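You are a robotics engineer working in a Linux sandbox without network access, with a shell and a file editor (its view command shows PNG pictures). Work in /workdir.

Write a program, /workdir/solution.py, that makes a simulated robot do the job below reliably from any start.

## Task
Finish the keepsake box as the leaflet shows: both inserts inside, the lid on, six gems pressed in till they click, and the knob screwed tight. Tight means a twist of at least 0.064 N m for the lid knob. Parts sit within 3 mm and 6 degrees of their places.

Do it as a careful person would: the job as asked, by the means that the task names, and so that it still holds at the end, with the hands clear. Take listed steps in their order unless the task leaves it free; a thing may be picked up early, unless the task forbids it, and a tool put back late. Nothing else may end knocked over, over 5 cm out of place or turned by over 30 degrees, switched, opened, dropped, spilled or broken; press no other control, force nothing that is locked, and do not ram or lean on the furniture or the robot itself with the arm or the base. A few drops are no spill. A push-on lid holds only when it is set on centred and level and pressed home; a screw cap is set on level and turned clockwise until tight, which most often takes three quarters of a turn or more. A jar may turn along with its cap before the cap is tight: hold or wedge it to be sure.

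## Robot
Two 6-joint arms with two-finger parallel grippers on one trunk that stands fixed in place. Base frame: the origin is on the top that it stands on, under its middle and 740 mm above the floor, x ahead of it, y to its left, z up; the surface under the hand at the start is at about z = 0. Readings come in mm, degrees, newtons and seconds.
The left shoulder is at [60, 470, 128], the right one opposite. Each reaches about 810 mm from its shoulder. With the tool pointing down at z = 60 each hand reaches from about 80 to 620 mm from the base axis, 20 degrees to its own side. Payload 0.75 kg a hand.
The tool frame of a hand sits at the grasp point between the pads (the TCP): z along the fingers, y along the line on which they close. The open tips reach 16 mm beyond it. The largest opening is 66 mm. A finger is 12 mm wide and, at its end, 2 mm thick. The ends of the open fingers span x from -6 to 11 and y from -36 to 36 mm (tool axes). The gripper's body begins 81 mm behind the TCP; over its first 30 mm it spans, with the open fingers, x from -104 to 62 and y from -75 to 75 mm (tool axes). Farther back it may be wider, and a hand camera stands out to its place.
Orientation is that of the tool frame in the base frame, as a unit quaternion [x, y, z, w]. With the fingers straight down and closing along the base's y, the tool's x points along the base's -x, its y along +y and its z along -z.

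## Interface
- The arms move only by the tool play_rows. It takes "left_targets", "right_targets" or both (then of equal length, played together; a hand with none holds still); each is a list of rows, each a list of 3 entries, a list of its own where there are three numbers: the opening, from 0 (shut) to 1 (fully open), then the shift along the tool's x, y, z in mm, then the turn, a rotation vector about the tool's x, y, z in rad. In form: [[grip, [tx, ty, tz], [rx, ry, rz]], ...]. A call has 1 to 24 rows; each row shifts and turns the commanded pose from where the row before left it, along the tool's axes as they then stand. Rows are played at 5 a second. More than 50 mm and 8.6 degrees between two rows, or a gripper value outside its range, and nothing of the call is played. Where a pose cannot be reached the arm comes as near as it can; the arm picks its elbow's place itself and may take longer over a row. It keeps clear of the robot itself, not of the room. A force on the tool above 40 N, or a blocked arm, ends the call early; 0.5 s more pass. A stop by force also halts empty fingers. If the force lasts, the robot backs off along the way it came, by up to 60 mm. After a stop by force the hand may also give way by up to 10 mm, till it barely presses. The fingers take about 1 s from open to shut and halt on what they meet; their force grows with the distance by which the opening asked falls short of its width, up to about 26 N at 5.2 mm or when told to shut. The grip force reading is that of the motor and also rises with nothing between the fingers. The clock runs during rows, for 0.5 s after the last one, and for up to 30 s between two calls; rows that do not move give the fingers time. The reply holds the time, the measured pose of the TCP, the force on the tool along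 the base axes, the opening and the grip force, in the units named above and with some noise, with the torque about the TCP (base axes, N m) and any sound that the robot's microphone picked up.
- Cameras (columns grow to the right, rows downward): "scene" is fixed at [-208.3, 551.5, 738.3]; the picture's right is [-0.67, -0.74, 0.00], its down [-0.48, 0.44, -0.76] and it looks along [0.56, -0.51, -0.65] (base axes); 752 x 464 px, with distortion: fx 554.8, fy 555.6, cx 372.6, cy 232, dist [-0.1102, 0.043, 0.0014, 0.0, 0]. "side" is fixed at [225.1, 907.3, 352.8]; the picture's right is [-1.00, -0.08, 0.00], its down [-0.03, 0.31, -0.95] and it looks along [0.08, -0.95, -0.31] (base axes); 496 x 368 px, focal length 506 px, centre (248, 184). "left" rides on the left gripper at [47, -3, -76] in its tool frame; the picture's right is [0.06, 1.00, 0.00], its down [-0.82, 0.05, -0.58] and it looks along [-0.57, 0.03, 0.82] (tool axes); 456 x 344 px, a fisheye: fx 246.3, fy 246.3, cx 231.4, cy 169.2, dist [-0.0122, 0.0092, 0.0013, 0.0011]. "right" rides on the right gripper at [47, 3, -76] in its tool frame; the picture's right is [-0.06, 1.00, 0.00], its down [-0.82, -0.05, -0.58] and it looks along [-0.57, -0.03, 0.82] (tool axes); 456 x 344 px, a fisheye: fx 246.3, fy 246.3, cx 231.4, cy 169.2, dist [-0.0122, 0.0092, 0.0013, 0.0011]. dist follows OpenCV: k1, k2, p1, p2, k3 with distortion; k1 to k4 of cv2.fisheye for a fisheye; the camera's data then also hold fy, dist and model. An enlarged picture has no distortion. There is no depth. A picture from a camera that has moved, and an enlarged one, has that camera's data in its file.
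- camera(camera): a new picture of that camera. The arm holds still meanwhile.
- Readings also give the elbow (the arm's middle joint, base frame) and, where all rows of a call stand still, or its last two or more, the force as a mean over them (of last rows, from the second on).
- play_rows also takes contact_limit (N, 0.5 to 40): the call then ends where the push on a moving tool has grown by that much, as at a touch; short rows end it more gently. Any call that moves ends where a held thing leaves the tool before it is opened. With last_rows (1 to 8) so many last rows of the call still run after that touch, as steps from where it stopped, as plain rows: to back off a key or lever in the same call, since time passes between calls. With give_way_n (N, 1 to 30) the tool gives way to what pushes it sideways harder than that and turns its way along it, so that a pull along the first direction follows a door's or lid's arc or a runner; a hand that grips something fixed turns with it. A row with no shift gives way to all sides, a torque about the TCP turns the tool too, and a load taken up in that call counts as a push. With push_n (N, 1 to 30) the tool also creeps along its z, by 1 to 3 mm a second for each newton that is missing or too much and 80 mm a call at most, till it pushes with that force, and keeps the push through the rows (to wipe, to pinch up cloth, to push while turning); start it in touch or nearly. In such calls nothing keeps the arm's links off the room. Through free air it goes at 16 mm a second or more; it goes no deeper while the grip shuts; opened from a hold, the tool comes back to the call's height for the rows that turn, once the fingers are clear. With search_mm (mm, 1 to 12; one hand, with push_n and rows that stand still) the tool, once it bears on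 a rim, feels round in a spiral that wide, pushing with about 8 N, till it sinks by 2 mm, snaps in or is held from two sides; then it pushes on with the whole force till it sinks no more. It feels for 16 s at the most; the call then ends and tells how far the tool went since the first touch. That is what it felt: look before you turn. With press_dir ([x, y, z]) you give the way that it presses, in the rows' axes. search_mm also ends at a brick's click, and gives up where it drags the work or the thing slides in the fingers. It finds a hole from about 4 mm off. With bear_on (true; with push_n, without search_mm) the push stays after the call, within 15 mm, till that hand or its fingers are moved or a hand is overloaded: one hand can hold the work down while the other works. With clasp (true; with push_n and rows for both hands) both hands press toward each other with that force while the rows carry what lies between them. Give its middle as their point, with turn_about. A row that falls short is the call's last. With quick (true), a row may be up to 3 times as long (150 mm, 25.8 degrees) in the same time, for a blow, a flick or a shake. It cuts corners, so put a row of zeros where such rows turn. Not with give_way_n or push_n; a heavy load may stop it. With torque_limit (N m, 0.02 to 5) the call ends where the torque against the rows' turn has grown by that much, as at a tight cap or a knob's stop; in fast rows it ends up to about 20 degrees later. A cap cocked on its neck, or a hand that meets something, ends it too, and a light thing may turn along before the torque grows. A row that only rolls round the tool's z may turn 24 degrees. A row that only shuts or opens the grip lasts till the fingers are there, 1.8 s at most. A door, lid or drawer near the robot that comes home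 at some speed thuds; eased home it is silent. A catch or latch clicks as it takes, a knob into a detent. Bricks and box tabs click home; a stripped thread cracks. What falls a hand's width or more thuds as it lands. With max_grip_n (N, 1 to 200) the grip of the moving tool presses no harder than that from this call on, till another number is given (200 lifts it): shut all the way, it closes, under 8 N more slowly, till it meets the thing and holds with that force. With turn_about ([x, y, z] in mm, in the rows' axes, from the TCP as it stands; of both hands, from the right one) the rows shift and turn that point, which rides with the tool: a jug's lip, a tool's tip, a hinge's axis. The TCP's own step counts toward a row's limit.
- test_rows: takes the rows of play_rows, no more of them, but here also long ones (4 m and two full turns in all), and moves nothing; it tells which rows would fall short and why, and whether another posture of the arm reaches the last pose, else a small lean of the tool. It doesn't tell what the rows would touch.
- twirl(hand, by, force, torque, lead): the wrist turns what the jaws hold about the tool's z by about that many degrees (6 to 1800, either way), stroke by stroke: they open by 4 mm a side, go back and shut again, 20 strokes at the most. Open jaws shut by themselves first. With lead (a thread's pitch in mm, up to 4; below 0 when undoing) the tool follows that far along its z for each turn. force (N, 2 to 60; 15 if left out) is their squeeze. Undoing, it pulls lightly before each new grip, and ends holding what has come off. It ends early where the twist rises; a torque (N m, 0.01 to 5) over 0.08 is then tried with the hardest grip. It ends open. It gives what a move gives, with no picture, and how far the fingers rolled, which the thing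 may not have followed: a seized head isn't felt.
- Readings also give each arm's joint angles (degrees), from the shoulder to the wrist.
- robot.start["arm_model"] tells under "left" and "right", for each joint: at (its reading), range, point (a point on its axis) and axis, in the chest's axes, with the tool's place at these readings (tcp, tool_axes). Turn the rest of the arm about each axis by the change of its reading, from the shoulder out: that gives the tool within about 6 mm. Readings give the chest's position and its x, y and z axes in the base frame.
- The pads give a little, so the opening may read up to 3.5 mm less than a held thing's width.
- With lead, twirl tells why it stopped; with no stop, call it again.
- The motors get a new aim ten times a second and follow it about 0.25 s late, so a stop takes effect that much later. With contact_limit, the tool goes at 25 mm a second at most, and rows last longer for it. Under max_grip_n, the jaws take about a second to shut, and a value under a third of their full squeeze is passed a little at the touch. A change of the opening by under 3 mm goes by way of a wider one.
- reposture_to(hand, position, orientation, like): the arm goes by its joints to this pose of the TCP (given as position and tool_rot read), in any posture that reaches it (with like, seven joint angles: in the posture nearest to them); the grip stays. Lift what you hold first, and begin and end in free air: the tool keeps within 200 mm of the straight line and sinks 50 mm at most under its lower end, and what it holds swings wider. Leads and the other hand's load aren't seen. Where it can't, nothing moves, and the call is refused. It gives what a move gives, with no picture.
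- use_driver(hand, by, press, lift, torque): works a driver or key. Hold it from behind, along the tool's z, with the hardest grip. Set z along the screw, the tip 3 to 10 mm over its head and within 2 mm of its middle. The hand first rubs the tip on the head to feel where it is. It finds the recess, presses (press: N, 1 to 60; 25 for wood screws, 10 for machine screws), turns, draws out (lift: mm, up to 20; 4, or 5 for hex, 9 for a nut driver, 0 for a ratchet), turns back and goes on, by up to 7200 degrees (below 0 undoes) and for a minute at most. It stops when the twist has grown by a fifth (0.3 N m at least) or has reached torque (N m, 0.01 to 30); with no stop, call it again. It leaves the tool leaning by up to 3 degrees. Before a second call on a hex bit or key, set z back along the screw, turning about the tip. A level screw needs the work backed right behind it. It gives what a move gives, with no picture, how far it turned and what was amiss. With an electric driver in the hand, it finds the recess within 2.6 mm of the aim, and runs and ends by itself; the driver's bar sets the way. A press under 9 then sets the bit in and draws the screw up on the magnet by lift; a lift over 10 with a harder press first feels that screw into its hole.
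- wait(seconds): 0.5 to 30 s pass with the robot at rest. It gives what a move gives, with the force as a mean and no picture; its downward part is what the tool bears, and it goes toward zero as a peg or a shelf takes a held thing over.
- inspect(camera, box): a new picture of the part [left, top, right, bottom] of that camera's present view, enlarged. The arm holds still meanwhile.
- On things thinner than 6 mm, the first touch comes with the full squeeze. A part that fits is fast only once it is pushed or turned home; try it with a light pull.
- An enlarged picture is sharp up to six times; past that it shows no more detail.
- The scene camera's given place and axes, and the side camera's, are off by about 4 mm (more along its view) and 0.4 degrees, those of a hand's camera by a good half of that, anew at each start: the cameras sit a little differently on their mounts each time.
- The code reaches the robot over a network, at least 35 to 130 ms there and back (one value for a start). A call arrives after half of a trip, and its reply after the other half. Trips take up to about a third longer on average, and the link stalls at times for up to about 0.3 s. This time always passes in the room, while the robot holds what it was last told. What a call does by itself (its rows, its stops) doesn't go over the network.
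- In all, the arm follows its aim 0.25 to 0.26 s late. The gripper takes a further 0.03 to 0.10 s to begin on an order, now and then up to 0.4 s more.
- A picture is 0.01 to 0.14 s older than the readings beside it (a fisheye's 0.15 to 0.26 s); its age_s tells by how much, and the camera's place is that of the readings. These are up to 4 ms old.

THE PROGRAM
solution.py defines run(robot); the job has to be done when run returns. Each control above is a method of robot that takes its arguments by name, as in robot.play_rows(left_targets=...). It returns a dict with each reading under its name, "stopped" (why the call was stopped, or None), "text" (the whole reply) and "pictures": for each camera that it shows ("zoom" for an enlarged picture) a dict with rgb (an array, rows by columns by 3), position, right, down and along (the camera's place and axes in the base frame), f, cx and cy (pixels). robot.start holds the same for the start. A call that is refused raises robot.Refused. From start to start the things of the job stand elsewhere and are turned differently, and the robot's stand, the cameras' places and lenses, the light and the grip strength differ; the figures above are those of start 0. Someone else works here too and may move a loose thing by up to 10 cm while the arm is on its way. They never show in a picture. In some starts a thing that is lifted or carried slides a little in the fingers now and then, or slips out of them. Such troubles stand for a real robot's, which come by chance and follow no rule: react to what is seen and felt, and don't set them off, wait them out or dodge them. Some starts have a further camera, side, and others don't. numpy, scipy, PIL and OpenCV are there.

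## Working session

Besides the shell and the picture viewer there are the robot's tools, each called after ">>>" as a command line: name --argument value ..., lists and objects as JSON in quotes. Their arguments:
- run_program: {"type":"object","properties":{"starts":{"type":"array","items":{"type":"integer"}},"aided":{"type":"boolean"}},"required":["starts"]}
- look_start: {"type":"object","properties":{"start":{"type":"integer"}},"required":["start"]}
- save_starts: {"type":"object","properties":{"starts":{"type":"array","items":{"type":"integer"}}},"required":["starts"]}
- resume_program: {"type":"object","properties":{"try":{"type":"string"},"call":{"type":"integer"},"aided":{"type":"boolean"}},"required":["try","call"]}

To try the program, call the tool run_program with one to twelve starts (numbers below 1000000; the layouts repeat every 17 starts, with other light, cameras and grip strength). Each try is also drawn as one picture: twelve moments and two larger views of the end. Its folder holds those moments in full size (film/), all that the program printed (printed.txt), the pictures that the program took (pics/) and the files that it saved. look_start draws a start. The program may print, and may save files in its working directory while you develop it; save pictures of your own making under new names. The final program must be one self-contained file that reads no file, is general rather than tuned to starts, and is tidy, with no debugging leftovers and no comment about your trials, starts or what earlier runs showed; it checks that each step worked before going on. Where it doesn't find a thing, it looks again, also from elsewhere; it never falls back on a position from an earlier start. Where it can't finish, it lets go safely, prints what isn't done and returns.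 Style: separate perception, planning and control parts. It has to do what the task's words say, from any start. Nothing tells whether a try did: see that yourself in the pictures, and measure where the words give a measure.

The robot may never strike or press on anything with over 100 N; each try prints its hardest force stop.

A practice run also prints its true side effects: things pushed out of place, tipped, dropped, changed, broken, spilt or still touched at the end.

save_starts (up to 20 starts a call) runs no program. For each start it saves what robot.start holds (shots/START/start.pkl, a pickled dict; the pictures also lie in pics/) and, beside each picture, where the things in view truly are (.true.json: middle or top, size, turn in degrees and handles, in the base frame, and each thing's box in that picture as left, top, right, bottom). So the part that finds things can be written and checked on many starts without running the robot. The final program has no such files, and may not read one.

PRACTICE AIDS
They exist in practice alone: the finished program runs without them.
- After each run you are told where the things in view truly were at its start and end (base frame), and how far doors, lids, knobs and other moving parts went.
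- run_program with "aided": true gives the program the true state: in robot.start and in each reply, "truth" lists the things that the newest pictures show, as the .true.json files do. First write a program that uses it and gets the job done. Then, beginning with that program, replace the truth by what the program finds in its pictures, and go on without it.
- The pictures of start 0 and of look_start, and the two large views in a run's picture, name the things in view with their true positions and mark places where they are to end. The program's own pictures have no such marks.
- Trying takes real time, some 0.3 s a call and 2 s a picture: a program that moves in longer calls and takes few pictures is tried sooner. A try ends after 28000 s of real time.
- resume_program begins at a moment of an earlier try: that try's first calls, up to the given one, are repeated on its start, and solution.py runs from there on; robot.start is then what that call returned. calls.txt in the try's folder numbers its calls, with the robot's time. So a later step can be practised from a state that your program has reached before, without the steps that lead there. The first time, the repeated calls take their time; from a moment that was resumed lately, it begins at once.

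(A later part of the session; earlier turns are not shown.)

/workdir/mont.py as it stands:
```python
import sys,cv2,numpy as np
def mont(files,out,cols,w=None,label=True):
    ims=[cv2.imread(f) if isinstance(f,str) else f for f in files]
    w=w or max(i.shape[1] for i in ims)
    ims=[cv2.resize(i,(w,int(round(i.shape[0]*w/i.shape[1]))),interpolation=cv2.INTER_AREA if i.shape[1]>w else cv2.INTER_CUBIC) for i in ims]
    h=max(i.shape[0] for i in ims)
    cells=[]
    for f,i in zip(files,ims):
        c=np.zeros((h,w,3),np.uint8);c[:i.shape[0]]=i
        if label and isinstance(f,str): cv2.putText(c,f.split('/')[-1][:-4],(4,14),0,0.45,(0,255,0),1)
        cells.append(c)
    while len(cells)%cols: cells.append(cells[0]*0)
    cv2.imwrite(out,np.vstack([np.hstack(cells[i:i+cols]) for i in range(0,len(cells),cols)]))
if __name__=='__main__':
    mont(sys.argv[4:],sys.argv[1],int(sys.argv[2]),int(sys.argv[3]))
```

```bash
cd /workdir; cat src/a_geom.py src/b_kin.py src/d_view.py
```

```text
import cv2
import numpy as np
from scipy import ndimage
from scipy.spatial import ConvexHull
from scipy.spatial.transform import Rotation

# ======================================================================================
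# Geometry: poses are 4x4 matrices, lengths are mm, angles are degrees unless said so
# ======================================================================================

UP = np.array([0.0, 0.0, 1.0])


def pose(rotation=np.eye(3), position=(0, 0, 0)):
    matrix = np.eye(4)
    matrix[:3, :3], matrix[:3, 3] = rotation, position
    return matrix


def shift(x, y, z):
    return pose(position=(x, y, z))


def turn(axis, degrees):
    i, j = {"x": (1, 2), "y": (2, 0), "z": (0, 1)}[axis]
    c, s = np.cos(np.radians(degrees)), np.sin(np.radians(degrees))
    matrix = np.eye(4)
    matrix[i, i], matrix[i, j], matrix[j, i], matrix[j, j] = c, -s, s, c
    return matrix


def inverse(matrix):
    return pose(matrix[:3, :3].T, -matrix[:3, :3].T @ matrix[:3, 3])


def apply(matrix, points):
    return np.asarray(points, float) @ matrix[:3, :3].T + matrix[:3, 3]


def unit(vectors):
    return vectors / np.maximum(np.linalg.norm(vectors, axis=-1, keepdims=True), 1e-9)


def nudged(matrix, step):
    """The pose shifted by step[:3] and turned about its own origin by step[3:] (rad, outer axes)."""
    return pose(cv2.Rodrigues(np.array(step[3:], float))[0] @ matrix[:3, :3], matrix[:3, 3] + step[:3])


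def difference(to, start):
    """The step with which nudged() takes start to the other pose."""
    spin = Rotation.from_matrix(to[:3, :3] @ start[:3, :3].T).as_rotvec()
    return np.r_[to[:3, 3] - start[:3, 3], spin]


def yaw_of(matrix):
    return np.degrees(np.arctan2(matrix[1, 0] - matrix[0, 1], matrix[0, 0] + matrix[1, 1]))


def tilt_of(matrix):
    return np.degrees(np.arccos(np.clip(matrix[2, 2], -1, 1)))


def wrapped(degrees, period=360.0):
    return (degrees + period / 2) % period - period / 2


class Kinematics:
    """One arm: waist, shoulder, elbow, forearm roll, wrist pitch and wrist roll, and its hand camera.

    Joint angles are those that the motors read; offsets tells by how much the true ones differ.
    """

    READINGS = [0, 1, 3, 4, 5, 6]

    def __init__(self, start, side):
        model = start["arm_model"][side]
        points = np.array(model["point"]) + np.array(start["chest position"])
        mirror = -1.0 if side == "left" else 1.0
        self.signs = np.array([mirror, 1, 1, mirror, 1, mirror])
        limits = np.array(model["range"])[self.READINGS] * self.signs[:, None]
        self.low, self.high = limits.min(axis=1), limits.max(axis=1)
        self.shoulder = points[1]
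        upper, heading = points[3] - points[1], np.radians(mirror * model["at"][0])
        outward = upper[0] * np.cos(heading) + upper[1] * np.sin(heading)
        self.crook = np.degrees(np.arctan2(outward, upper[2])) - model["at"][1]
        self.upper, self.fore = np.linalg.norm(upper), np.linalg.norm(points[5] - points[3])
        self.hand = np.linalg.norm(np.array(model["tcp"]) - np.array(model["point"][5]))
        self.offsets = np.zeros(6)
        axes = [(-0.06 * mirror, 0.9982, 0), (-0.8166, -0.0492 * mirror, -0.5751), (-0.574, -0.0343 * mirror, 0.8181)]
        self.mount = pose(Rotation.from_matrix(np.transpose(axes)).as_matrix(), (47, 2.8 * mirror, -75.6))

    def from_readings(self, angles):
        return np.array(angles)[self.READINGS] * self.signs

    def frames(self, q):
        """The frames at the waist, shoulder, elbow, forearm, wrist and TCP."""
        q = q + self.offsets
        waist = shift(*self.shoulder) @ turn("z", q[0])
        shoulder = waist @ turn("y", q[1] + self.crook - 90)
        elbow = shoulder @ shift(self.upper, 0, 0) @ turn("y", q[2] - self.crook)
        forearm = elbow @ shift(self.fore, 0, 0) @ turn("x", q[3])
        wrist = forearm @ turn("y", q[4])
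        tool = wrist @ shift(self.hand, 0, 0) @ turn("y", 90) @ turn("z", q[5])
        return waist, shoulder, elbow, forearm, wrist, tool

    def tool(self, q):
        return self.frames(q)[-1]

    def jacobian(self, q, point):
        """Motion (mm, rad) of a point that rides with the tool, for one degree of each joint."""
        frames = self.frames(q)
        axes = np.array([frame[:3, k] for frame, k in zip(frames, (2, 1, 1, 0, 1, 2))])
        arms = point - np.array([frame[:3, 3] for frame in frames])
        return np.radians(np.hstack([np.cross(axes, arms), axes])).T

    def wrist(self, tool):
        """The way from the shoulder to the wrist."""
        return tool[:3, 3] - self.hand * tool[:3, 2] - self.shoulder

    def solve(self, tool, near=None):
        """Joint angles for a tool pose (elbow up), or None if it is out of reach."""
        wrist = self.wrist(tool)
        span = np.linalg.norm(wrist)
        bend = (span ** 2 - self.upper ** 2 - self.fore ** 2) / (2 * self.upper * self.fore)
        if abs(bend) >= 1:
            return None
        bend = np.arccos(bend)
        rise = np.arcsin(wrist[2] / span) + np.arctan2(self.fore * np.sin(bend), self.upper + self.fore * np.cos(bend))
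        q = np.zeros(6)
        q[:3] = np.degrees([np.arctan2(wrist[1], wrist[0]), np.pi / 2 - rise, bend]) + [0, -self.crook, self.crook]
        forearm = turn("z", q[0]) @ turn("y", q[1] + q[2] - 90)
        local = forearm[:3, :3].T @ tool[:3, :3] @ turn("y", -90)[:3, :3]
        q[3:] = np.degrees([np.arctan2(local[1, 0], -local[2, 0]), np.arccos(np.clip(local[0, 0], -1, 1)),
                            np.arctan2(local[0, 1], local[0, 2])])
        q -= self.offsets
        if near is not None:
            q[5] = near[5] + wrapped(q[5] - near[5])
        return q

    def room(self, q):
        """Degrees left to the nearest joint limit."""
        return min((q - self.low).min(), (self.high - q).min())


# ======================================================================================
# Perception: cameras, and fitting a part's outline to the edges in pictures
# ======================================================================================

class View:
    """A picture together with its lens and the best known pose of its camera."""

    def __init__(self, picture, camera=None):
        self.rgb = picture["rgb"].astype(np.float32)
        self.size = np.array(self.rgb.shape[1::-1])
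        self.camera = given_camera(picture) if camera is None else camera
        self.focal = np.array([picture["f"], picture.get("fy", picture["f"])])
        self.centre = np.array([picture["cx"], picture["cy"]]) - 0.5
        self.lens, self.dist = picture.get("model"), np.array(picture.get("dist", [0.0] * 5), float)
        self.screens = []

    @property
    def eye(self):
        return self.camera[:3, 3]

    def pixels(self, points):
        local = apply(inverse(self.camera), np.atleast_2d(points))
        k = self.dist
        if self.lens == "fisheye":
            radius = np.maximum(np.hypot(local[:, 0], local[:, 1]), 1e-9)
            angle = np.arctan2(radius, local[:, 2])
            flat = local[:, :2] * (angle * np.polyval([k[3], k[2], k[1], k[0], 1], angle ** 2) / radius)[:, None]
        else:
            flat = local[:, :2] / np.maximum(local[:, 2:], 1e-3)
            if self.lens:
                x, y = flat.T
                r2 = np.minimum(x * x + y * y, 3.0)
                flat = flat * np.polyval([k[4], k[1], k[0], 1], r2)[:, None] + np.c_[
                    2 * k[2] * x * y + k[3] * (r2 + 2 * x * x), k[2] * (r2 + 2 * y * y) + 2 * k[3] * x * y]
        return flat * self.focal + self.centre

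    def rays(self, pixels):
        flat = ((np.atleast_2d(pixels) - self.centre) / self.focal).reshape(-1, 1, 2)
        if self.lens == "fisheye":
            flat = cv2.fisheye.undistortPoints(flat, np.eye(3), self.dist[:4])
        elif self.lens:
            flat = cv2.undistortPoints(flat, np.eye(3), self.dist)
        return unit(np.c_[flat.reshape(-1, 2), np.ones(len(flat))]) @ self.camera[:3, :3].T

    def on_level(self, pixels, height):
        """Where the rays through these pixels meet a level plane."""
        rays = self.rays(pixels)
        return self.eye + rays * ((height - self.eye[2]) / np.minimum(rays[:, 2], -1e-3))[:, None]

    def scale(self, point):
        """Pixels per mm at a point."""
        return self.focal[0] / np.linalg.norm(point - self.eye)

    def shows(self, pixels, margin=0):
        return ((pixels >= margin) & (pixels <= self.size - 1 - margin)).all(axis=-1)

    def sees(self, points, screens=()):
        """Which points lie in the picture and behind none of the screens, given as (solid, pose)."""
        seen = self.shows(self.pixels(points), 3)
        for solid, place in [*self.screens, *screens]:
            back = inverse(place)
            seen &= ~solid.crossed(apply(back, self.eye), apply(back, points), grow=0.6)
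        return seen

    def colours(self, pixels):
        pixels = pixels.astype(np.float32)
        return cv2.remap(self.rgb, pixels[..., 0], pixels[..., 1], cv2.INTER_LINEAR, borderMode=cv2.BORDER_REPLICATE)


def given_camera(picture):
    axes = np.column_stack([picture["right"], picture["down"], picture["along"]])
    return pose(Rotation.from_matrix(axes).as_matrix(), picture["position"])


class Solid:
    """A convex piece of a part or of the hand."""

    def __init__(self, vertices):
        hull = ConvexHull(vertices)
        self.vertices = np.asarray(vertices, float)[hull.vertices]
        self.planes = np.unique(hull.equations.round(5), axis=0)
        self.middle = self.vertices.mean(axis=0)

    def outline(self, eye, spacing):
        """Points on the silhouette seen from the eye, with its direction (clockwise in a picture)."""
        along = unit(self.middle - eye)
        right = unit(np.cross(along, np.eye(3)[np.argmin(np.abs(along))]))
        local = (self.vertices - eye) @ np.c_[right, np.cross(along, right), along]
        flat = local[:, :2] / np.maximum(local[:, 2:], 1.0) * np.linalg.norm(self.middle - eye)
        order = cv2.convexHull(flat.astype(np.float32), returnPoints=False).ravel()
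        return along_polygon(self.vertices[order], flat[order], spacing)

    def crossed(self, eye, points, grow=0.0, beyond=False):
        """Whether the sight line to each point (or on past it) passes through this solid."""
        room = -(self.planes[:, :3] @ eye + self.planes[:, 3] - grow)
        rate = (points - eye) @ self.planes[:, :3].T
        meets = room / np.where(np.abs(rate) < 1e-9, 1e-9, rate)
        enter = np.where(rate < 0, meets, 0).max(axis=1)
        leave = np.where(rate >= 0, meets, np.inf).min(axis=1)
        return enter < (leave if beyond else np.minimum(leave, 1.0))


def along_polygon(corners, flat, spacing):
    sides = np.roll(corners, -1, axis=0) - corners
    lengths = np.maximum(np.linalg.norm(np.roll(flat, -1, axis=0) - flat, axis=1), 1e-9)
    ends = np.cumsum(lengths)
    count = max(int(ends[-1] / spacing), 12)
    marks = (np.arange(count) + 0.5) * ends[-1] / count
    side = np.searchsorted(ends, marks)
    share = 1 - (ends[side] - marks) / lengths[side]
    return corners[side] + sides[side] * share[:, None], unit(sides[side])


def block(x, y, z):
    """A cuboid from its ranges along the three axes."""
    return Solid(np.array([(a, b, c) for a in x for b in y for c in z], float))


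def tint(rgb, weights):
    """How strongly colours lean the way of the weights; it hardly changes with the light."""
    return np.log(rgb + 12.0) @ np.asarray(weights, np.float32)


class Edges:
    """The visible outline of a shape in some views, with the colours on a line across each of its points.

    slope: pixels by which each point moves outward with the pose; clarity: how clearly the shape's
    tint falls off at each offset from -reach to reach.
    """

    def __init__(self, views, shape, place, search, screens=()):
        self.reach = int(np.clip(search * max(view.scale(place[:3, 3]) for view in views), 3, 70))
        steps = np.arange(-self.reach - 4, self.reach + 5, dtype=float)
        slopes, colours, levels = [np.zeros((0, 6))], [np.zeros((0, len(steps), 3))], [np.zeros((0, len(steps)))]
        for view in views:
            spacing = max(3.0 / view.scale(place[:3, 3]), shape.spacing)
            for points, directions, weights in shape.contours(apply(inverse(place), view.eye), spacing):
                points, directions = apply(place, points), directions @ place[:3, :3].T
                seen = view.sees(points, screens)
                if not seen.any():
                    continue
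                points, pixels = points[seen], view.pixels(points[seen])
                motion = np.stack([view.pixels(points + 0.01 * axis) - pixels for axis in np.eye(3)], axis=2) / 0.01
                along = unit(np.einsum("nij,nj->ni", motion, directions[seen]))
                normals = along[:, ::-1] * [1, -1]
                slope = np.einsum("ni,nij->nj", normals, motion)
                lines = pixels[:, None] + steps[None, :, None] * normals[:, None]
                slopes.append(np.hstack([slope, np.cross(points - place[:3, 3], slope)]))
                colours.append(sum(view.colours(lines + k * along[:, None]) for k in (-1, 0, 1)) / 3)
                levels.append(tint(colours[-1], weights))
        self.slope, self.colours = np.concatenate(slopes), np.concatenate(colours)
        level = np.concatenate(levels)
        level = (level[:, :-2] + level[:, 1:-1] + level[:, 2:]) / 3
        self.fall = level[:, 1:-5] - level[:, 5:-1]
        self.clarity = np.clip((self.fall - 0.04) / 0.10, 0, 1)

    def offsets(self):
        """For each point, the offset of the best edge near it, and that edge's clarity."""
        steps, rows = np.arange(-self.reach, self.reach + 1), np.arange(len(self.slope))
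        best = np.argmax(self.fall * np.exp(-0.5 * (steps / (1.2 * self.reach)) ** 2), axis=1)
        window = self.colours[rows[:, None], best[:, None] + np.arange(1, 8)]
        contrast = window[:, :1] - window[:, -1:]
        share = ((window - window[:, -1:]) * contrast).sum(-1) / ((contrast ** 2).sum(-1) + 1.0)
        return steps[best] - 3.5 + np.clip(share, 0, 1).sum(axis=1), self.clarity[rows, best]

    def best_step(self, stiffness):
        """Tries a grid of pose changes, along the three ways in which the outline may move most."""
        root = np.linalg.cholesky(np.linalg.inv(stiffness))
        _, gains, ways = np.linalg.svd(self.slope @ root / np.sqrt(len(self.slope) / 2), full_matrices=False)
        cell = max(self.reach / 10, 1.0)
        counts = np.minimum(2.5 * gains[:3], self.reach) // cell
        grid = np.stack(np.meshgrid(*[np.arange(-n, n + 1) * cell / (g + 1e-9) for n, g in zip(counts, gains)]), -1)
        grid = grid.reshape(-1, 3)
        steps = grid @ ways[:3] @ root.T
        strength = ndimage.maximum_filter1d(np.sqrt(np.clip(self.fall - 0.03, 0, 0.4)), 2 * int(cell / 2) + 1, axis=1)
        strength = np.pad(strength, ((0, 0), (1, 1)))
        rows = np.arange(0, len(self.slope), 1 + len(self.slope) // 400)
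        places = np.clip(np.rint(self.slope[rows] @ steps.T) + self.reach + 1, 0, 2 * self.reach + 2).astype(int)
        score = strength[rows[:, None], places].mean(axis=0) * (1 - 0.015 * (grid ** 2).sum(axis=1))
        return steps[np.argmax(score)]


def edge_weights(errors, clarity, tolerance):
    """Inverse variances of edge offsets; those far beyond the tolerance count for next to nothing."""
    return clarity / (1 + (errors / tolerance) ** 2) ** 2 / (3 * tolerance ** 2)


class Fit:
    """A pose, the share of the visible outline that lies on edges there, its length, and how it fixes the pose."""

    def __init__(self, place, support=0.0, count=0, information=np.zeros((6, 6))):
        self.place, self.support, self.count, self.information = place, support, count, information


def stiffness_of(spread, axes=np.eye(3)):
    """The inverse covariance of a pose that is known to so many mm and degrees, along and about the axes."""
    both = np.kron(np.eye(2), axes[:3, :3])
    return both @ np.diag(1 / np.r_[spread[:3], np.radians(spread[3:])] ** 2) @ both.T


def fit_outline(views, shape, guess, spread, screens=(), axes=np.eye(3)):
    """Moves a shape, within about the spread of the guess, till its outline lies on the edges in the views."""
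    stiffness, search = stiffness_of(spread, axes), 2.5 * max(spread[:3])
    edges = Edges(views, shape, guess, search, screens)
    if len(edges.slope) < 12:
        return Fit(guess)
    place, settled = nudged(guess, edges.best_step(stiffness)), 0
    search = min(search / 3, 2 + search / 8)
    while settled < 3:
        edges = Edges(views, shape, place, search, screens)
        offset, clarity = edges.offsets()
        step, drift = np.zeros(6), difference(guess, place)
        for width in (0.6, 0.4, 0.3, 0.2):
            weight = edge_weights(offset - edges.slope @ step, clarity, max(width * edges.reach, 0.9))
            information = (edges.slope * weight[:, None]).T @ edges.slope
            step = np.linalg.solve(information + stiffness, edges.slope.T @ (weight * offset) + stiffness @ drift)
        place = nudged(place, step)
        settled += edges.reach <= 3
        search *= 0.65
    support = (clarity * np.exp(-0.5 * ((offset - edges.slope @ step) / 1.3) ** 2)).sum()
    return Fit(place, support / max(len(offset), 1), len(offset), information)
```

```bash
cd /workdir; cat src/e_parts.py src/f_calib.py
```

```text
# ======================================================================================
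# Perception: the parts. Each has its origin in the middle of its foot, x along its length
# ======================================================================================

BROWN, DARK, CREAM, MAUVE = (0.7, -0.1, -0.6), (-0.1, -0.2, -0.3), (-0.5, 0.9, 0.2), (0.0, -0.8, 0.8)
GOLD, PINK, TEAL, PURPLE = (0.4, 0.3, -0.7), (0.7, -1.0, 0.3), (-0.7, 0.4, 0.3), (0.1, -0.9, 0.7)


class Shape:
    """A part as a union of convex solids of one colour."""

    def __init__(self, solids, colour, spacing=0.0):
        self.solids, self.colour, self.spacing = solids, colour, spacing
        self.vertices = np.vstack([solid.vertices for solid in solids])

    def contours(self, eye, spacing):
        points, directions = [], []
        for solid in self.solids:
            rim, along = solid.outline(eye, spacing)
            free = np.ones(len(rim), bool)
            for other in self.solids:
                if other is not solid:
                    free &= ~other.crossed(eye, rim, grow=-0.05, beyond=True)
            points.append(rim[free])
            directions.append(along[free])
        return [(np.vstack(points), np.vstack(directions), self.colour)]


def flat_outline(corners, height, spacing, eye):
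    """Points round a level polygon (corners anticlockwise from above), clockwise in a picture."""
    corners = np.asarray(corners, float)[::-1]
    return along_polygon(np.c_[corners, np.full(len(corners), height)], corners, spacing)


def rectangle(x, y):
    return [(x[0], y[0]), (x[1], y[0]), (x[1], y[1]), (x[0], y[1])]


class Tray(Shape):
    """A cuboid that is open on top, where its inside looks darker than its rim."""

    def __init__(self, size, wall, colour):
        x, y = size[0] / 2, size[1] / 2
        super().__init__([block((-x, x), (-y, y), (0, size[2]))], colour, 2.0)
        self.mouth, self.height = rectangle((wall - x, x - wall), (wall - y, y - wall)), size[2]

    def contours(self, eye, spacing):
        return super().contours(eye, spacing) + [(*flat_outline(self.mouth, self.height, spacing, eye), DARK)]


def ellipse(x, y, count=32):
    angles = np.arange(count) * 2 * np.pi / count
    return np.c_[x * np.cos(angles), y * np.sin(angles)]


def octagon(half, cut):
    near = half - cut
    return np.array([(half, -near), (half, near), (near, half), (-near, half),
                     (-half, near), (-half, -near), (-near, -half), (near, -half)])


def stack(*levels):
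    """The convex solid round level outlines, each given with its height."""
    return Solid(np.vstack([np.c_[corners, np.full(len(corners), z)] for corners, z in levels]))


def inside(corners, points):
    sides = np.roll(corners, -1, axis=0) - corners
    reach = points[:, None] - corners
    return (sides[:, 0] * reach[..., 1] - sides[:, 1] * reach[..., 0] >= 0).all(axis=1)


class Bezel(Shape):
    """A gold ring on the lid with a chamfered mouth; grown(d) is its outline, d mm outside the bore."""

    def __init__(self, grown, at, foot, height, wall, chamfer):
        top = foot + height
        super().__init__([stack((grown(wall) + at, foot), (grown(wall) + at, top))], GOLD)
        self.bore = [(grown(0) + at, foot), (grown(0) + at, top - chamfer), (grown(chamfer) + at, top)]

    def contours(self, eye, spacing):
        points, directions = [], []
        for corners, z in self.bore:
            rim, along = flat_outline(corners, z, spacing, eye)
            seen = np.ones(len(rim), bool)
            for other, level in self.bore:
                if level != z:
                    seen &= inside(other, (eye + (rim - eye) * (level - eye[2]) / (z - eye[2]))[:, :2])
            points.append(rim[seen])
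            directions.append(along[seen])
        return super().contours(eye, spacing) + [(np.vstack(points), np.vstack(directions), -np.array(GOLD))]


class Group:
    """Shapes that belong together; each may hide the outline of the others."""

    def __init__(self, base, fittings, spacing):
        self.base, self.fittings, self.spacing = base, fittings, spacing
        self.solids = [solid for shape in [base] + fittings for solid in shape.solids]
        self.vertices = np.vstack([solid.vertices for solid in self.solids])

    def contours(self, eye, spacing):
        result = []
        for shape in [self.base] + self.fittings:
            for points, directions, colour in shape.contours(eye, max(spacing, shape.spacing)):
                free = np.ones(len(points), bool)
                for other in self.fittings:
                    if other is not shape:
                        free &= ~other.solids[0].crossed(eye, points, grow=0.5, beyond=True)
                result.append((points[free], directions[free], colour))
        return result


def dome(x, y):
    """A gem with an upright elliptic wall and a rounded crown."""
    crown = [(ellipse(x * np.cos(t), y * np.cos(t)), 8.5 + 4.5 * np.sin(t)) for t in np.radians([0, 20, 40, 60, 80])]
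    return stack((ellipse(x - 0.5, y - 0.5), 0), (ellipse(x, y), 0.5), *crown)


def lid_shape():
    top, foot, bevel = LID_TOP, LID_PLUG, 0.5
    full, small = rectangle((-105, 105), (-29, 29)), rectangle((bevel - 105, 105 - bevel), (bevel - 29, 29 - bevel))
    slab = Shape([stack((small, foot), (full, foot + bevel), (full, top - bevel), (small, top))], CREAM, 2.5)
    bores = {"oval": lambda d: ellipse(8.55 + d, 14.1 + d), "square": lambda d: octagon(8.37 + d, 2.35 + 0.586 * d),
             "round": lambda d: ellipse(8 + d, 8 + d)}
    return Group(slab, [Bezel(bore, np.array([end * BEZEL_AT[cut], 0]), top, BEZEL_HEIGHT, 1.8, 1.2)
                        for cut, bore in bores.items() for end in (-1, 1)], 1.0)


def ring_insert_shape():
    levels = [(0, 0, 0), (0, 0, 10), (0.85, 1, 20), (4.4, 4.4, 24)]
    return Shape([stack(*[(rectangle((x - 48, 48 - x), (y - 23, 23 - y)), z) for x, y, z in levels])], PINK, 1.5)


def knob_shape():
    def lathed(*profile):
        return stack(*[(ellipse(r, r), z) for r, z in profile])
    return Shape([lathed((7.9, 0), (6.4, 11.6)), lathed((7, 11.6), (11.8, 18), (11.8, 25), (9, 29))], GOLD)


def finger(*levels):
    """The finger on the +y side of a shut hand, from its half widths, and y, at heights above its tip."""
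    return Solid(apply(TIPS, [(x * side, y, -back) for side in (-1, 1) for x, y, back in levels]))


class Fingertips(Shape):
    """The ends of both fingers at an opening, in the tool frame."""

    def __init__(self, width):
        end = finger((5.2, 0, 0), (5.2, 1.3, 0), (15.2, 3, 30), (12.8, 11.4, 30)).vertices + [0, width / 2, 0]
        super().__init__([Solid(end * [1, side, 1]) for side in (-1, 1)], DARK)

    def contours(self, eye, spacing):
        return [(points[points[:, 2] > -5], along[points[:, 2] > -5], colour)
                for points, along, colour in super().contours(eye, spacing)]


TIPS = shift(3, 0, 16)
FINGER = finger((5.2, 0, 0), (5.2, 1.6, 0), (15.2, 1.5, 30), (13.2, 11.4, 30), (29, 4, 72), (25, 27, 72))
LID_PLUG, LID_TOP, BEZEL_HEIGHT = 6.0, 14.7, 3.75
BEZEL_AT = {"oval": 36.2, "square": 62.3, "round": 87.4}
BOARD = Shape([block((-356, 356), (-146, 146), (-0.1, 0))], MAUVE, 6.0)
BOX = Tray((210, 58, 40), 5.0, BROWN)
LID = lid_shape()
RING_INSERT = ring_insert_shape()
EARRING_INSERT = Tray((96, 46, 22), 2.8, TEAL)
OVAL = Shape([dome(13.5, 8)], PINK)
SQUARE = Shape([stack((octagon(8, 1.9), 0), (octagon(8, 1.9), 8.5), (octagon(5.1, 1.4), 13))], TEAL)
ROUND = Shape([dome(7.5, 7.5)], PURPLE)
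KNOB = knob_shape()
LEAFLET = Shape([stack((rectangle((-210, 210), (0, 195)), 0), (rectangle((-210, 210), (190, 195)), 265))], CREAM)


def fingers(tool, width):
    return [(FINGER, tool @ TIPS @ turn("z", angle) @ shift(0, width / 2, 0) @ inverse(TIPS)) for angle in (0, 180)]


# ======================================================================================
# Perception: where the hands and their cameras truly are
# ======================================================================================

OFFSET_SPREAD = np.array([0.8, 0.8, 1.0, 1.5, 2.5, 3.0])
JOINT_PLAY = np.array([0.1, 0.1, 0.1, 0.15, 0.15, 0.2])
BOARD_TOP = 8.0


class HandView(View):
    """A picture of a hand camera, posed by the joint readings and the present calibration."""

    def __init__(self, picture, model, q, width):
        super().__init__(picture)
        self.picture, self.model, self.q, self.width = picture, model, q, width
        self.refresh()

    def refresh(self):
        self.tool = self.model.tool(self.q)
        self.camera = self.tool @ self.model.mount
        self.screens = fingers(self.tool, self.width)


def calibrate_mount(model, views):
    """Finds where the camera sits on the hand from the open fingertips in its pictures."""
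    tips = Fingertips(np.mean([view.width for view in views]))
    fit = fit_outline([View(view.picture, model.mount) for view in views], tips, np.eye(4), [3, 3, 3, 0.1, 0.1, 0.1])
    if fit.support > 0.5:
        model.mount = inverse(fit.place) @ model.mount
    for view in views:
        view.refresh()


def calibrate_joints(views, landmarks, millimetres, degrees):
    """Refines the joint offsets, and the level landmarks' x, y and turn, so that all views agree on them.

    The views may be off by about so many millimetres and degrees beforehand.
    """
    models = list(dict.fromkeys(view.model for view in views))
    first = 6 * len(models)
    stiffness = np.diag(1 / np.r_[np.tile(OFFSET_SPREAD, len(models)), np.tile([50, 50, 0.2], len(landmarks))] ** 2)
    sightings = []
    for view in views:
        for k, landmark in enumerate(landmarks):
            spread = [millimetres, millimetres, millimetres / 2, degrees, degrees, degrees]
            fit = fit_outline([view], landmark.shape, landmark.place, spread)
            if fit.support > 0.5 and fit.count > 40:
                jacobian = view.model.jacobian(view.q, landmark.place[:3, 3])
                effect = np.zeros((6, len(stiffness)))
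                effect[:, 6 * models.index(view.model) + np.arange(6)] = -jacobian
                effect[[0, 1, 5], first + 3 * k + np.arange(3)] = 1
                play = (jacobian * JOINT_PLAY ** 2) @ jacobian.T
                weight = np.linalg.solve(np.eye(6) + fit.information @ play / 3, fit.information / 3)
                sightings.append((effect, weight, difference(fit.place, landmark.place)))
    drift = -np.r_[np.ravel([model.offsets for model in models]), np.zeros(3 * len(landmarks))]
    step = np.zeros(len(stiffness))
    for patience in (1e6, 200, 50, 25, 25):
        information, pull = stiffness.copy(), stiffness @ drift
        for effect, weight, seen in sightings:
            error = seen - effect @ step
            trusted = effect.T @ weight / (1 + error @ weight @ error / patience)
            information += trusted @ effect
            pull += trusted @ seen
        step = np.linalg.solve(information, pull)
    for model, change in zip(models, step[:first].reshape(-1, 6)):
        model.offsets = model.offsets + change
    for landmark, (x, y, angle) in zip(landmarks, step[first:].reshape(-1, 3)):
        landmark.place = nudged(landmark.place, np.array([x, y, 0, 0, 0, angle]))
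    for view in views:
        view.refresh()
```

```bash
cd /workdir; cat src/k_plan.py src/m_arm.py
```

```text
# ======================================================================================
# Planning: what goes where, and by which hand and grasp
# ======================================================================================

LONGEST_SPAN = 592.0
FINGER_GAP = 7.0


class Kind:
    """A sort of part. tips: how high above its foot the fingertips hold it; period: the turn that leaves it alike."""

    def __init__(self, name, shape, tips, period, leans=(0,)):
        self.name, self.shape, self.tips, self.period, self.leans = name, shape, tips, period, leans
        self.low, self.high = shape.vertices.min(axis=0), shape.vertices.max(axis=0)
        self.size = self.high - self.low
        self.middle = (self.low + self.high) / 2
        self.hull = Solid(shape.vertices)
        self.small = self.size[0] < 40

    def rim(self, place):
        """Points all round the part, low down."""
        corners = np.array(rectangle((self.low[0], self.high[0]), (self.low[1], self.high[1])))
        return apply(place, along_polygon(np.c_[corners, np.full(4, 5.0)], corners, 6.0)[0])

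    def turns(self):
        return [turn("z", angle) for angle in range(0, 360, self.period)]


class Thing:
    def __init__(self, kind, place):
        self.kind, self.place = kind, place

    @property
    def shape(self):
        return self.kind.shape

    @property
    def points(self):
        return apply(self.place, self.kind.hull.vertices)

    @property
    def middle(self):
        return apply(self.place, self.kind.middle)

    @property
    def screen(self):
        return self.kind.hull, self.place


LEANS = (0, 12, -12, 24, -24)
KINDS = {kind.name: kind for kind in [
    Kind("box", BOX, 0, 180), Kind("board", BOARD, 0, 180),
    Kind("ring insert", RING_INSERT, 14.0, 180, LEANS), Kind("earring insert", EARRING_INSERT, 15.0, 180, LEANS),
    Kind("lid", LID, LID_PLUG + 3.0, 180, LEANS),
    Kind("oval gem", OVAL, 4.5, 180), Kind("square gem", SQUARE, 4.5, 90), Kind("round gem", ROUND, 4.5, 15),
    Kind("knob", KNOB, 15.0, 15)]}


def hand_points():
    """Points on one shut finger, and on the gripper's body with its cameras, in the tool frame."""
    back = np.r_[0:30:4, 30:73:7]
    half, inner, outer = (np.interp(back, (0, 30, 72), row) for row in ((5.2, 15.2, 29), (0, 1.5, 4), (1.6, 11.4, 27)))
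    blade = np.vstack([np.c_[half * share, y, -back] for share in np.linspace(-1, 1, 5) for y in (inner, outer)])
    blocks = [((-30, 30), (-75, 75), (-111, -81)), ((30, 64), (-20, 20), (-111, -66)),
              ((-106, -30), (-30, 30), (-150, -92)), ((-50, 50), (-45, 45), (-230, -111))]
    grids = [np.meshgrid(*[np.linspace(a, b, 2 + (b - a) // 22) for a, b in ranges]) for ranges in blocks]
    return apply(TIPS, blade), np.vstack([np.stack(grid, -1).reshape(-1, 3) for grid in grids])


BLADE, BODY = hand_points()


def clearance(points, screens):
    """How far the points stay from the nearest of these solids, roughly, up to 50 mm."""
    least = 50.0
    for solid, place in screens:
        local = apply(inverse(place), points)
        local = local[((local > solid.vertices.min(axis=0) - least) & (local < solid.vertices.max(axis=0) + least)).all(1)]
        if len(local):
            least = min(least, (local @ solid.planes[:, :3].T + solid.planes[:, 3]).max(axis=1).min())
    return least


def hand_room(tool, openings, screens):
    """Clearance of the hand, at each of these openings, from the solids, and of its body from the table."""
    blades = np.vstack([(BLADE + [0, opening / 2, 0]) * [1, side, 1] for opening in openings for side in (-1, 1)])
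    body = apply(tool, BODY)
    return min(clearance(apply(tool, blades), screens), clearance(body, screens) - 5, body[:, 2].min() - BOARD_TOP - 3)


class Grasp:
    """A pose of the tool in a part's frame: turned about the part's axis, then leaning about the closing line."""

    def __init__(self, kind, yaw, lean):
        self.yaw, self.lean = yaw, lean
        reach = kind.shape.vertices @ turn("z", yaw)[:3, 1]
        self.width = np.ptp(reach)
        self.opening = min(self.width + 2 * FINGER_GAP, FULL_OPENING)
        deeper = np.interp(abs(wrapped(lean)), (0, 24, 42), (0, 0 if kind.small else -1.0, 2.5))
        tips = shift(0, 0, TIPS[2, 3]) if kind.name == "knob" else TIPS
        self.hold = shift(0, 0, kind.tips) @ turn("z", yaw) @ turn("y", 180 + lean) @ shift(0, 0, deeper) @ inverse(tips)

    def room(self, tool, screens):
        return hand_room(tool, (self.width, self.opening), screens)


def strain(arm, tool):
    """How awkward a pose is for an arm, or None if it can't be worked at."""
    q = arm.model.solve(tool)
    if q is None or arm.model.room(q) < 8 or abs(q[3]) > 100 or q[4] < 20 or np.linalg.norm(arm.model.wrist(shift(0, 0, 35) @ tool)) > LONGEST_SPAN:
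        return None
    return max(60 - q[2], 0) / 10 + max(25 - arm.model.room(q), 0) / 10 + max(30 - q[4], 0) / 5 + abs(q[5]) / 400


class Transfer:
    """One carry: an arm takes a part with a grasp and sets it at a place."""

    def __init__(self, cost, arm, grasp, place, final):
        self.cost, self.arm, self.grasp, self.place, self.final = cost, arm, grasp, place, final


def takes(arms, part, grasps, screens):
    """The ways in which a part can be picked up, as (cost, arm, grasp), the cheapest first."""
    found = []
    for grasp in grasps:
        tool = part.place @ grasp.hold
        slant = np.degrees(np.arccos(np.clip(-tool[2, 2], -1, 1)))
        for arm in arms if slant < 52 else []:
            cost = strain(arm, tool)
            room = grasp.room(tool, screens) if cost is not None else 0
            if room > 1:
                found.append((cost + slant / 8 + max(10 - room, 0) / 2, arm, grasp))
    return sorted(found, key=lambda take: take[0])


def plan_fitting(arms, part, place, screens, neighbours):
    """The best carry straight to the part's place, or None."""
    kind, plans = part.kind, []
    grasps = [Grasp(kind, yaw, lean) for yaw in range(0, 360, kind.period) for lean in kind.leans]
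    for cost, arm, grasp in takes(arms, part, grasps, screens)[:6]:
        for spin in kind.turns():
            tool = place @ spin @ grasp.hold
            effort = strain(arm, tool)
            room = hand_room(tool, (grasp.width, grasp.width + 5), neighbours) if effort is not None else 0
            if room > 1:
                plans.append(Transfer(cost + effort + max(8 - room, 0) / 2, arm, grasp, place @ spin, True))
    return min(plans, key=lambda plan: plan.cost, default=None)


def rests(part, grasp):
    """How a part may be set down, closing line along y: upright, or on its side on the way there."""
    if tilt_of(part.place) < 135:
        rolls = [0]
    else:
        rolls = [-90, 90] if grasp.width > part.kind.size[0] - 1 else []
    for roll in rolls:
        if -49 <= wrapped(grasp.lean + roll) <= 43:
            rest = turn("y", roll) @ turn("z", -grasp.yaw)
            yield shift(*-apply(rest, part.kind.middle)[:2], -apply(rest, part.kind.hull.vertices)[:, 2].min()) @ rest


def free_spots(arms, part, place, screens, board):
    """Spots on the board with room round them, the handiest for going on to the place first."""
    fitters = [arm for arm in arms if strain(arm, place @ Grasp(part.kind, 0, 0).hold) is not None] or arms
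    radius, spots = part.kind.size[1] / 2, []
    for x in np.arange(board.kind.low[0] + 30, board.kind.high[0] - 25, 20):
        for y in np.arange(board.kind.low[1] + 15 + radius, board.kind.high[1] - 10 - radius, 20):
            spot = shift(*apply(board.place, (x, y, 0)))
            room = clearance(apply(spot, [(0, 0, 6)]), screens) - radius
            efforts = [strain(arm, spot @ turn("y", 180)) for arm in fitters] if room > 12 else []
            if any(effort is not None for effort in efforts):
                detour = sum(np.linalg.norm((spot - end)[:2, 3]) for end in (part.place, place))
                spots.append((min(e for e in efforts if e is not None) + (50 - room) / 8 + detour / 150, spot))
    return sorted(spots, key=lambda spot: spot[0])


def plan_shifting(arms, part, place, screens, neighbours, board):
    """The best carry to a spot from which the part can be fitted, or one that turns a gem nearer to upright."""
    kind = part.kind
    yaws = range(0, 360, min(kind.period, 90) if kind.small else 180)
    grasps = [Grasp(kind, yaw, lean) for yaw in yaws for lean in (range(-174, 181, 6) if kind.small else LEANS)]
    grasps = [grasp for grasp in grasps if any(True for _ in rests(part, grasp))]
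    spots, plans = free_spots(arms, part, place, screens, board), []
    for cost, arm, grasp in takes(arms, part, grasps, screens)[:8]:
        for spot_cost, spot in spots[:40]:
            found = []
            for rest in rests(part, grasp):
                for heading in range(0, 360, 30):
                    stand = spot @ turn("z", heading) @ rest
                    effort = strain(arm, stand @ grasp.hold)
                    if effort is not None:
                        room = min(grasp.room(stand @ grasp.hold, screens), clearance(kind.rim(stand), screens))
                        if room > 6:
                            found.append(Transfer(cost + spot_cost + effort + (30 - min(room, 30)) / 10, arm, grasp, stand, False))
            for plan in sorted(found, key=lambda plan: plan.cost)[:3]:
                if tilt_of(plan.place) > 45 or plan_fitting(arms, Thing(kind, plan.place), place, screens, neighbours):
                    plans.append(plan)
                    break
            if plans and plans[-1].grasp is grasp and plans[-1].arm is arm:
                break
    return min(plans, key=lambda plan: plan.cost, default=None)


def vantages(arms, thing, screens, lean, away, height, headings=range(0, 360, 15)):
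    """Poses of an open hand that look at a thing from so far away and so high, as (cost, arm, tool), best first."""
    found = []
    for arm in arms:
        for heading in headings:
            attitude = turn("z", heading) @ turn("y", 180 + lean)
            eye = thing.middle + apply(turn("z", heading), (-away, 0, height))
            tool = shift(*(eye - apply(attitude, arm.model.mount[:3, 3]))) @ attitude
            cost = strain(arm, tool)
            room = hand_room(tool, (FULL_OPENING,), screens) if cost is not None else 0
            if room > 8:
                hidden = sum(solid.crossed(apply(inverse(place), eye), apply(inverse(place), thing.points), 3, beyond).mean()
                             * (10 - 8 * beyond) for solid, place in screens for beyond in (False, True))
                found.append((cost + hidden + max(25 - room, 0) / 8 + np.abs(arm.model.solve(tool) - arm.q).sum() / 300, arm, tool))
    return sorted(found, key=lambda vantage: vantage[0])


# ======================================================================================
# Control: one arm
# ======================================================================================

FULL_OPENING = 66.0
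CRUISE = 115.0


class Setback(Exception):
    """A step didn't work out; the part is looked for and tried again."""


class Arm:
    """Moves one arm by joint angles. The motors' model makes the rows; the calibrated one places the tool."""

    SHAKE = np.array([0.4, 0.6, -0.6, 0.35, 0.35, 0.5])
    SHOULDER = np.array([0.0, 1, 0, 0, 0, 0])
    SHOULDER_LAG = 0.0016
    YIELD = np.array([0, 0.216, 0.252, 0, 0, 0])

    def __init__(self, robot, side):
        self.robot, self.side = robot, side
        self.motors, self.model = Kinematics(robot.start, side), Kinematics(robot.start, side)
        self.lens = View(robot.start["pictures"][side])
        self.note(robot.start)
        self.aim, self.opening = self.q.copy(), FULL_OPENING

    def note(self, reply):
        side = self.side
        angles = self.motors.from_readings(reply[side + "_joint angles"])
        read = pose(Rotation.from_quat(reply[side + "_tool_rot"]).as_matrix(), reply[side + "_position"])
        solved = self.motors.solve(read, near=angles)
        self.q = solved if solved is not None and np.abs(solved - angles).max() < 1 else angles
        self.width, self.reply = reply[side + "_grip_width"], reply

    @property
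    def tool(self):
        return self.model.tool(self.q)

    def play(self, path, **options):
        """Goes through a list of joint angles; tells why it was stopped, if it was."""
        poses = [self.motors.tool(q) for q in [self.aim, *path]]
        steps = [inverse(before) @ after for before, after in zip(poses, poses[1:])]
        rows = [[self.opening / FULL_OPENING, step[:3, 3].tolist(), difference(step, np.eye(4))[3:].tolist()]
                for step in steps]
        for first in range(0, len(rows), 24):
            self.note(self.robot.play_rows(**{self.side + "_targets": rows[first:first + 24]}, **options))
            if self.reply["stopped"]:
                self.aim = self.q.copy()
                return self.reply["stopped"]
        self.aim = np.array(path[-1])

    def joints(self, tool):
        q = self.model.solve(tool)
        if q is None or self.model.room(q) < 0:
            raise Setback("a pose is out of reach")
        return q

    def line(self, start, end, pace=30.0):
        """Joint angles from start to end along which the TCP goes straight, beginning and ending gently."""
        begin, way = self.model.tool(start)[:3, 3], self.model.tool(end)[:3, 3] - self.model.tool(start)[:3, 3]
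        swing = np.abs(end - start)
        count = int(max(np.linalg.norm(way) / pace, (swing[0] + swing[3:].sum()) / 7)) + 1
        speeds = np.r_[0.3, 0.7, np.ones(count - 1), 0.7, 0.3]
        path = []
        for share in np.cumsum(speeds) / speeds.sum():
            between = start + share * (end - start)
            q = self.model.solve(pose(self.model.tool(between)[:3, :3], begin + share * way), near=between)
            path.append(between if q is None else q)
        return path

    def move(self, *tools, pace=30.0, **options):
        """Goes straight through these poses and comes to rest."""
        path = [self.aim]
        for tool in tools:
            path += self.line(path[-1], self.joints(tool), pace)
        if self.play(path[1:] + path[-1:] * 2, **options):
            raise Setback("the hand was stopped on its way")

    def above(self, tool, height):
        """The pose raised to a height, drawn in toward the shoulder as far as the reach calls for."""
        raised = shift(0, 0, max(height - tool[2, 3], 0)) @ tool
        wrist = self.model.wrist(raised)
        excess = np.hypot(*wrist[:2]) - np.sqrt(max(LONGEST_SPAN ** 2 - wrist[2] ** 2, 1))
        return shift(*(-max(excess, 0) * unit(wrist[:2])), 0) @ raised

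    def travel(self, tool, height=CRUISE):
        """Goes to a pose, over the top of everything on the table unless it is close by."""
        here = self.model.tool(self.aim)
        swing = np.abs(self.joints(tool) - self.aim)[3:].max()
        if np.linalg.norm((tool - here)[:2, 3]) < 20 and swing < 15:
            return self.move(tool)
        vias = [self.above(end, height) for end in (here, tool) if end[2, 3] < height - 5]
        self.move(*vias, tool)

    def settle(self, q):
        """Comes to these joint angles more closely than friction allows, by a shaking that dies away."""
        path = self.line(self.aim, q) if np.abs(q - self.aim).max() > 1.5 else []
        if self.play(path + [q + self.SHAKE * size * (-1) ** n for n, size in enumerate(np.linspace(3, 0, 11))] + [q, q]):
            raise Setback("the hand was stopped on its way")
        self.aim = self.q.copy()

    def poise(self, tool, height, tolerance):
        """Settles so that turning the shoulder alone takes the tool down, by about this height, to the pose."""
        q = self.joints(tool)
        goal = q + self.SHOULDER * height / self.model.jacobian(q, tool[:3, 3])[2, 1]
        for attempt in range(6):
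            self.settle(goal)
            if np.linalg.norm(self.miss(tool)[:2]) < tolerance * (1 + attempt / 6):
                break
            self.aim += (goal - self.q) * attempt / (attempt + 1.0)

    def landing(self, tool):
        """The joint angles at which the shoulder alone brings the TCP to the height of the pose."""
        q = self.q.copy()
        for _ in range(3):
            here = self.model.tool(q)[:3, 3]
            q[1] += (tool[2, 3] - here[2]) / self.model.jacobian(q, here)[2, 1]
        return q

    def miss(self, tool):
        """By how much the TCP would miss the pose if it were lowered from here."""
        return (self.model.tool(self.landing(tool)) - tool)[:3, 3]

    def lower(self, tool, rows=3):
        """Turns the shoulder alone till the TCP is at the height of the pose; friction holds the other joints."""
        change = self.landing(tool)[1] - self.q[1]
        lag = self.SHOULDER_LAG * np.linalg.norm((tool[:3, 3] - self.model.shoulder)[:2])
        change += np.sign(change) * lag - (self.aim - self.q)[1]
        shares = np.r_[np.arange(1, rows + 1) / rows, 1, 1]
        return self.play([self.aim + self.SHOULDER * change * share for share in shares])

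    def grip(self, opening, **options):
        self.opening = float(np.clip(opening, 0, FULL_OPENING))
        self.play([self.aim] * 3, **options)

    def bearing(self, newtons):
        """By how much the joints' aims must lie beyond a thing to press straight down on it with this force."""
        levers = -np.degrees(self.model.jacobian(self.q, self.tool[:3, 3])[2]) / 1000
        return self.YIELD * levers * newtons

    def push(self, newtons, rows=10, **options):
        """Presses along the tool's z."""
        self.play([self.aim] * rows, push_n=newtons, **options)
        self.aim = self.q.copy()

    def look(self, points=None, margin=10.0):
        """A picture from the hand: all of it, or enlarged round these points with a margin in mm."""
        if points is None:
            picture = self.robot.camera(camera=self.side)["pictures"][self.side]
        else:
            self.lens.camera = self.tool @ self.model.mount
            pixels, pad = self.lens.pixels(points), margin * self.lens.scale(np.mean(points, axis=0))
            low = np.clip(pixels.min(axis=0) - pad, 0, self.lens.size - 40)
            box = np.r_[low, np.clip(pixels.max(axis=0) + pad, low + 40, self.lens.size)]
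            picture = self.robot.inspect(camera=self.side, box=box.astype(int).tolist())["pictures"]["zoom"]
        return HandView(picture, self.model, self.q, self.width)
```

```bash
cd /workdir; cat e8.py; cat dev.py; cat rec.py; cat mk.sh; cat t27.py
```

```text
def run(robot):
    arms=[Arm(robot,'left'),Arm(robot,'right')]
    T={}
    def see(r):
        for t in r['truth']: T.setdefault(t['name'],{})[tuple(t['centre'])]=t
    see(robot.start)
    def down(p,yaw=0,tilt=0): return shift(*p)@turn('z',yaw)@turn('y',180+tilt)
    def park(a): a.travel(down([230,400 if a.side=='left' else -400,220]))
    park(arms[1]);V=[];OUT=[]
    for a,s in zip(arms,(1,-1)):
        W=[]
        for p,yaw,tilt in [((340,130*s,220),-90*s,0),((450,250*s,250),0,0),((320,240*s,290),0,0),((190,240*s,290),0,8),((300,260*s,240),90*s,0)]:
            a.travel(down(p,yaw,tilt));W.append(a.look());see(CALLS[-1][2]);OUT.append(('survey',len(CALLS),a.side,a.q,a.width,None))
        calibrate_mount(a.model,W);V+=W;park(a)
    robot.camera(camera='scene');see(CALLS[-1][2])
    def truth_place(t): return shift(*t['centre'][:2],t['foot_top_z'][0])@turn('z',t['yaw'])
    first=lambda n:list(T[n].values())[0]
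    box=Thing(KINDS['box'],truth_place(first('keepsake box')));board=Thing(KINDS['board'],shift(0,0,8)@truth_place(first('keepsake box project board')))
    B0=box.place.copy()
    calibrate_joints(V,[board],20,3);calibrate_joints(V,[board],10,2)
    box.place=fit_outline(V,BOX,box.place,[6,6,.01,.01,.01,2]).place
    calibrate_joints(V,[board,box],6,1.5);calibrate_joints(V,[board,box],3,1)
    note('cal',arms[0].model.offsets,arms[1].model.offsets,difference(box.place,B0))
    off=shift(*(box.place-B0)[:3,3]);things=[]
    for n,ts in T.items():
        k=n.replace('keepsake box lid','lid').replace('lid knob','knob').replace('yellow ','').replace('red ','')
        if k in KINDS:
            for t in ts.values():
                th=Thing(KINDS[k],off@truth_place(t)@turn('z',90 if 'oval' in k else 0));th.name=n;th.t=t;things.append(th)
    lf=first('keepsake box leaflet')
    fixed=[box.screen,(LEAFLET.solids[0],off@truth_place(lf)@shift(0,-96,0))]+[(stack((ellipse(r,r,8),0),(ellipse(r,r,8),h)),shift(x,y,0)) for r,h,x,y in((120,130,60,470),(120,130,60,-470),(60,400,0,0))]
    cur=arms[1]
    for th in sorted(things,key=lambda t:t.place[1,3]):
        if not th.kind.small or 'red' in th.name or 'yellow' in th.name: continue
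        scr=fixed+[t.screen for t in things if t is not th]
        for tag,lean,away,height in(('top',0,45,140),('low',-45,220,65)):
            vs=vantages([cur],th,scr,lean,away,height) or vantages(arms,th,scr,lean,away,height)
            if not vs: note('no vantage',tag,th.name);continue
            c,a,tool=vs[0]
            if a is not cur: park(cur);cur=a
            a.travel(tool,130);a.look(th.points,12);OUT.append((tag,len(CALLS),a.side,a.q,a.width,th.t));note(tag,th.name,len(vs),c,a.q)
    park(cur)
    pickle.dump((OUT,{a.side:(a.model.offsets,a.model.mount) for a in arms},[t for ts in T.values() for t in ts.values()],off),open('out.pkl','wb'))
import glob,sys,pickle,json,os
for _f in sorted(glob.glob('/workdir/src/[a-y]_*.py')):
    exec(compile(open(_f).read(),_f,'exec'),globals())
np.set_printoptions(precision=2,suppress=True,linewidth=170)
def start(s): return pickle.load(open(f'/workdir/shots/{s}/start.pkl','rb'))
def readpose(r,s): return pose(Rotation.from_quat(r[s+'_tool_rot']).as_matrix(),r[s+'_position'])
from mont import mont
def draw(view,shape,place,im=None,col=(0,255,0),screens=(),up=1):
    if im is None:
        im=np.ascontiguousarray(view.rgb[:,:,::-1].astype(np.uint8))
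        if up!=1: im=cv2.resize(im,None,fx=up,fy=up,interpolation=cv2.INTER_CUBIC)
    eye=apply(inverse(place),view.eye)
    for pts,d,w in shape.contours(eye,5/view.scale(place[:3,3])/up):
        if not len(pts): continue
        P=apply(place,pts);keep=view.sees(P,screens)
        for u,v in (view.pixels(P)[keep]+0.5)*up-0.5:
            if 0<=u<im.shape[1]-1 and 0<=v<im.shape[0]-1: im[int(round(v)),int(round(u))]=col
    return im
S9=[23,25,26,28,30,31,33,18]
def log9(s): return pickle.load(open(f'/workdir/runs/009_start{s}/log.pkl','rb'))
def picof(e): return list(e['r']['pictures'].values())[0]

def handviews(s):
    st,L=log9(s);M={side:Kinematics(st,side) for side in('left','right')};V=[]
    for e in L:
        if e.get('pic'):
            v=HandView(picof(e),M[e['side']],e['q'],e['last'][e['side']+'_grip_width']);v.tag=e['tag'];v.thing=e.get('thing');v.side=e['side'];V.append(v)
    return st,M,V,L[-1]['things']
def load(run):
    d=glob.glob(f'/workdir/runs/{run}*')[0];st,C=pickle.load(open(d+'/log.pkl','rb'))
    for n,kw,r in C:
        if isinstance(r,dict):
            for p in r['pictures'].values(): p['rgb']=cv2.imdecode(p['rgb'],1)
    return st,C
def pics(run,ns,cols=4,w=340,gamma=.8):
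    st,C=load(run);ims=[]
    for n in ns:
        while not C[n-1][2]['pictures']: n+=1
        im=np.ascontiguousarray((255*(list(C[n-1][2]['pictures'].values())[0]['rgb'][:,:,::-1]/255.)**gamma).astype(np.uint8));cv2.putText(im,str(n),(4,20),0,.7,(0,255,0),2);ims.append(im)
    mont(ims,'/workdir/v/a.png',cols,w)
def extra(r): return [l for l in r['text'].split('\n') if not l.startswith(('left_','right_','chest','time','left joints','right joints'))]
def track(st,C):
    """yield (n, side, kw, r, commanded q, read q) by integrating the rows"""
    K={s:Kinematics(st,s) for s in('left','right')};T={s:readpose(st,s) for s in K}
    for i,(n,kw,r) in enumerate(C):
        for s in K:
            if s+'_targets' in kw and isinstance(r,dict):
                for g,t,w in kw[s+'_targets']: T[s]=T[s]@pose(Rotation.from_rotvec(w).as_matrix(),t)
                q=K[s].solve(readpose(r,s),near=K[s].from_readings(r[s+'_joint angles']))
                if r['stopped'] or 'push_n' in kw or 'out of reach' in r['text']: T[s]=readpose(r,s)
                yield i+1,s,kw,r,K[s].solve(T[s],near=q),q


import pickle
NOTES = []
def note(*a):
    NOTES.append((len(CALLS), ' '.join(np.array2string(x, precision=2, suppress_small=True) if isinstance(x, np.ndarray) else (f'{x:.2f}' if isinstance(x, float) else str(x)) for x in a)))
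CALLS = []
class Recorder:
    def __init__(s, robot):
        s._r = robot; s.start = robot.start; s.Refused = robot.Refused
    def __getattr__(s, name):
        def call(**kw):
            try: r = getattr(s._r, name)(**kw)
            except s._r.Refused as e:
                CALLS.append((name, kw, 'REFUSED ' + str(e))); raise
            c = dict(r); c['pictures'] = {k: {**p, 'rgb': cv2.imencode('.png', p['rgb'])[1]} for k, p in r.get('pictures', {}).items()} if name in ('camera', 'inspect') else {}
            CALLS.append((name, kw, c)); return r
        return call
_run = run
def run(robot):
    try: _run(Recorder(robot))
    finally:
        pickle.dump((robot.start, CALLS), open('log.pkl', 'wb'))
        open('notes.txt', 'w').write(''.join(f'{n} {t}\n' for n, t in NOTES))
#!/bin/bash
# mk.sh [extra.py] : development build with the recorder
cd /workdir; cat src/[a-y]_*.py $1 rec.py > solution.py; python3 -m py_compile solution.py
from dev import *
cal=pickle.load(open('v/cal9.pkl','rb'));ims=[]
xs,ys=np.arange(800,0,-2.5),np.arange(640,-640,-2.5)
G=np.stack(np.meshgrid(xs,ys,indexing='ij'),-1).reshape(-1,2)
for s in (23,25,28,33):
  st,M,V,things=handviews(s)
  for k,m in M.items(): m.offsets,m.mount=cal[s][k]
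  S=[]
  for v in V:
    if v.tag!='survey': continue
    v.refresh();P=np.c_[G,np.full(len(G),12.)];ok=v.sees(P).reshape(len(xs),-1)
    c=v.colours(v.pixels(P).reshape(len(xs),-1,2));c[~ok]=np.nan;S.append(c)
  ims.append(np.nan_to_num(np.nanmedian(S,0))[:,:,::-1].astype(np.uint8))
  if s in(23,28): ims.append(cv2.resize([v for v in V if v.tag=='survey'][1 if s==23 else 5].rgb[:,:,::-1].astype(np.uint8),(512,320)))
mont(ims,'v/a.png',2,640)
```

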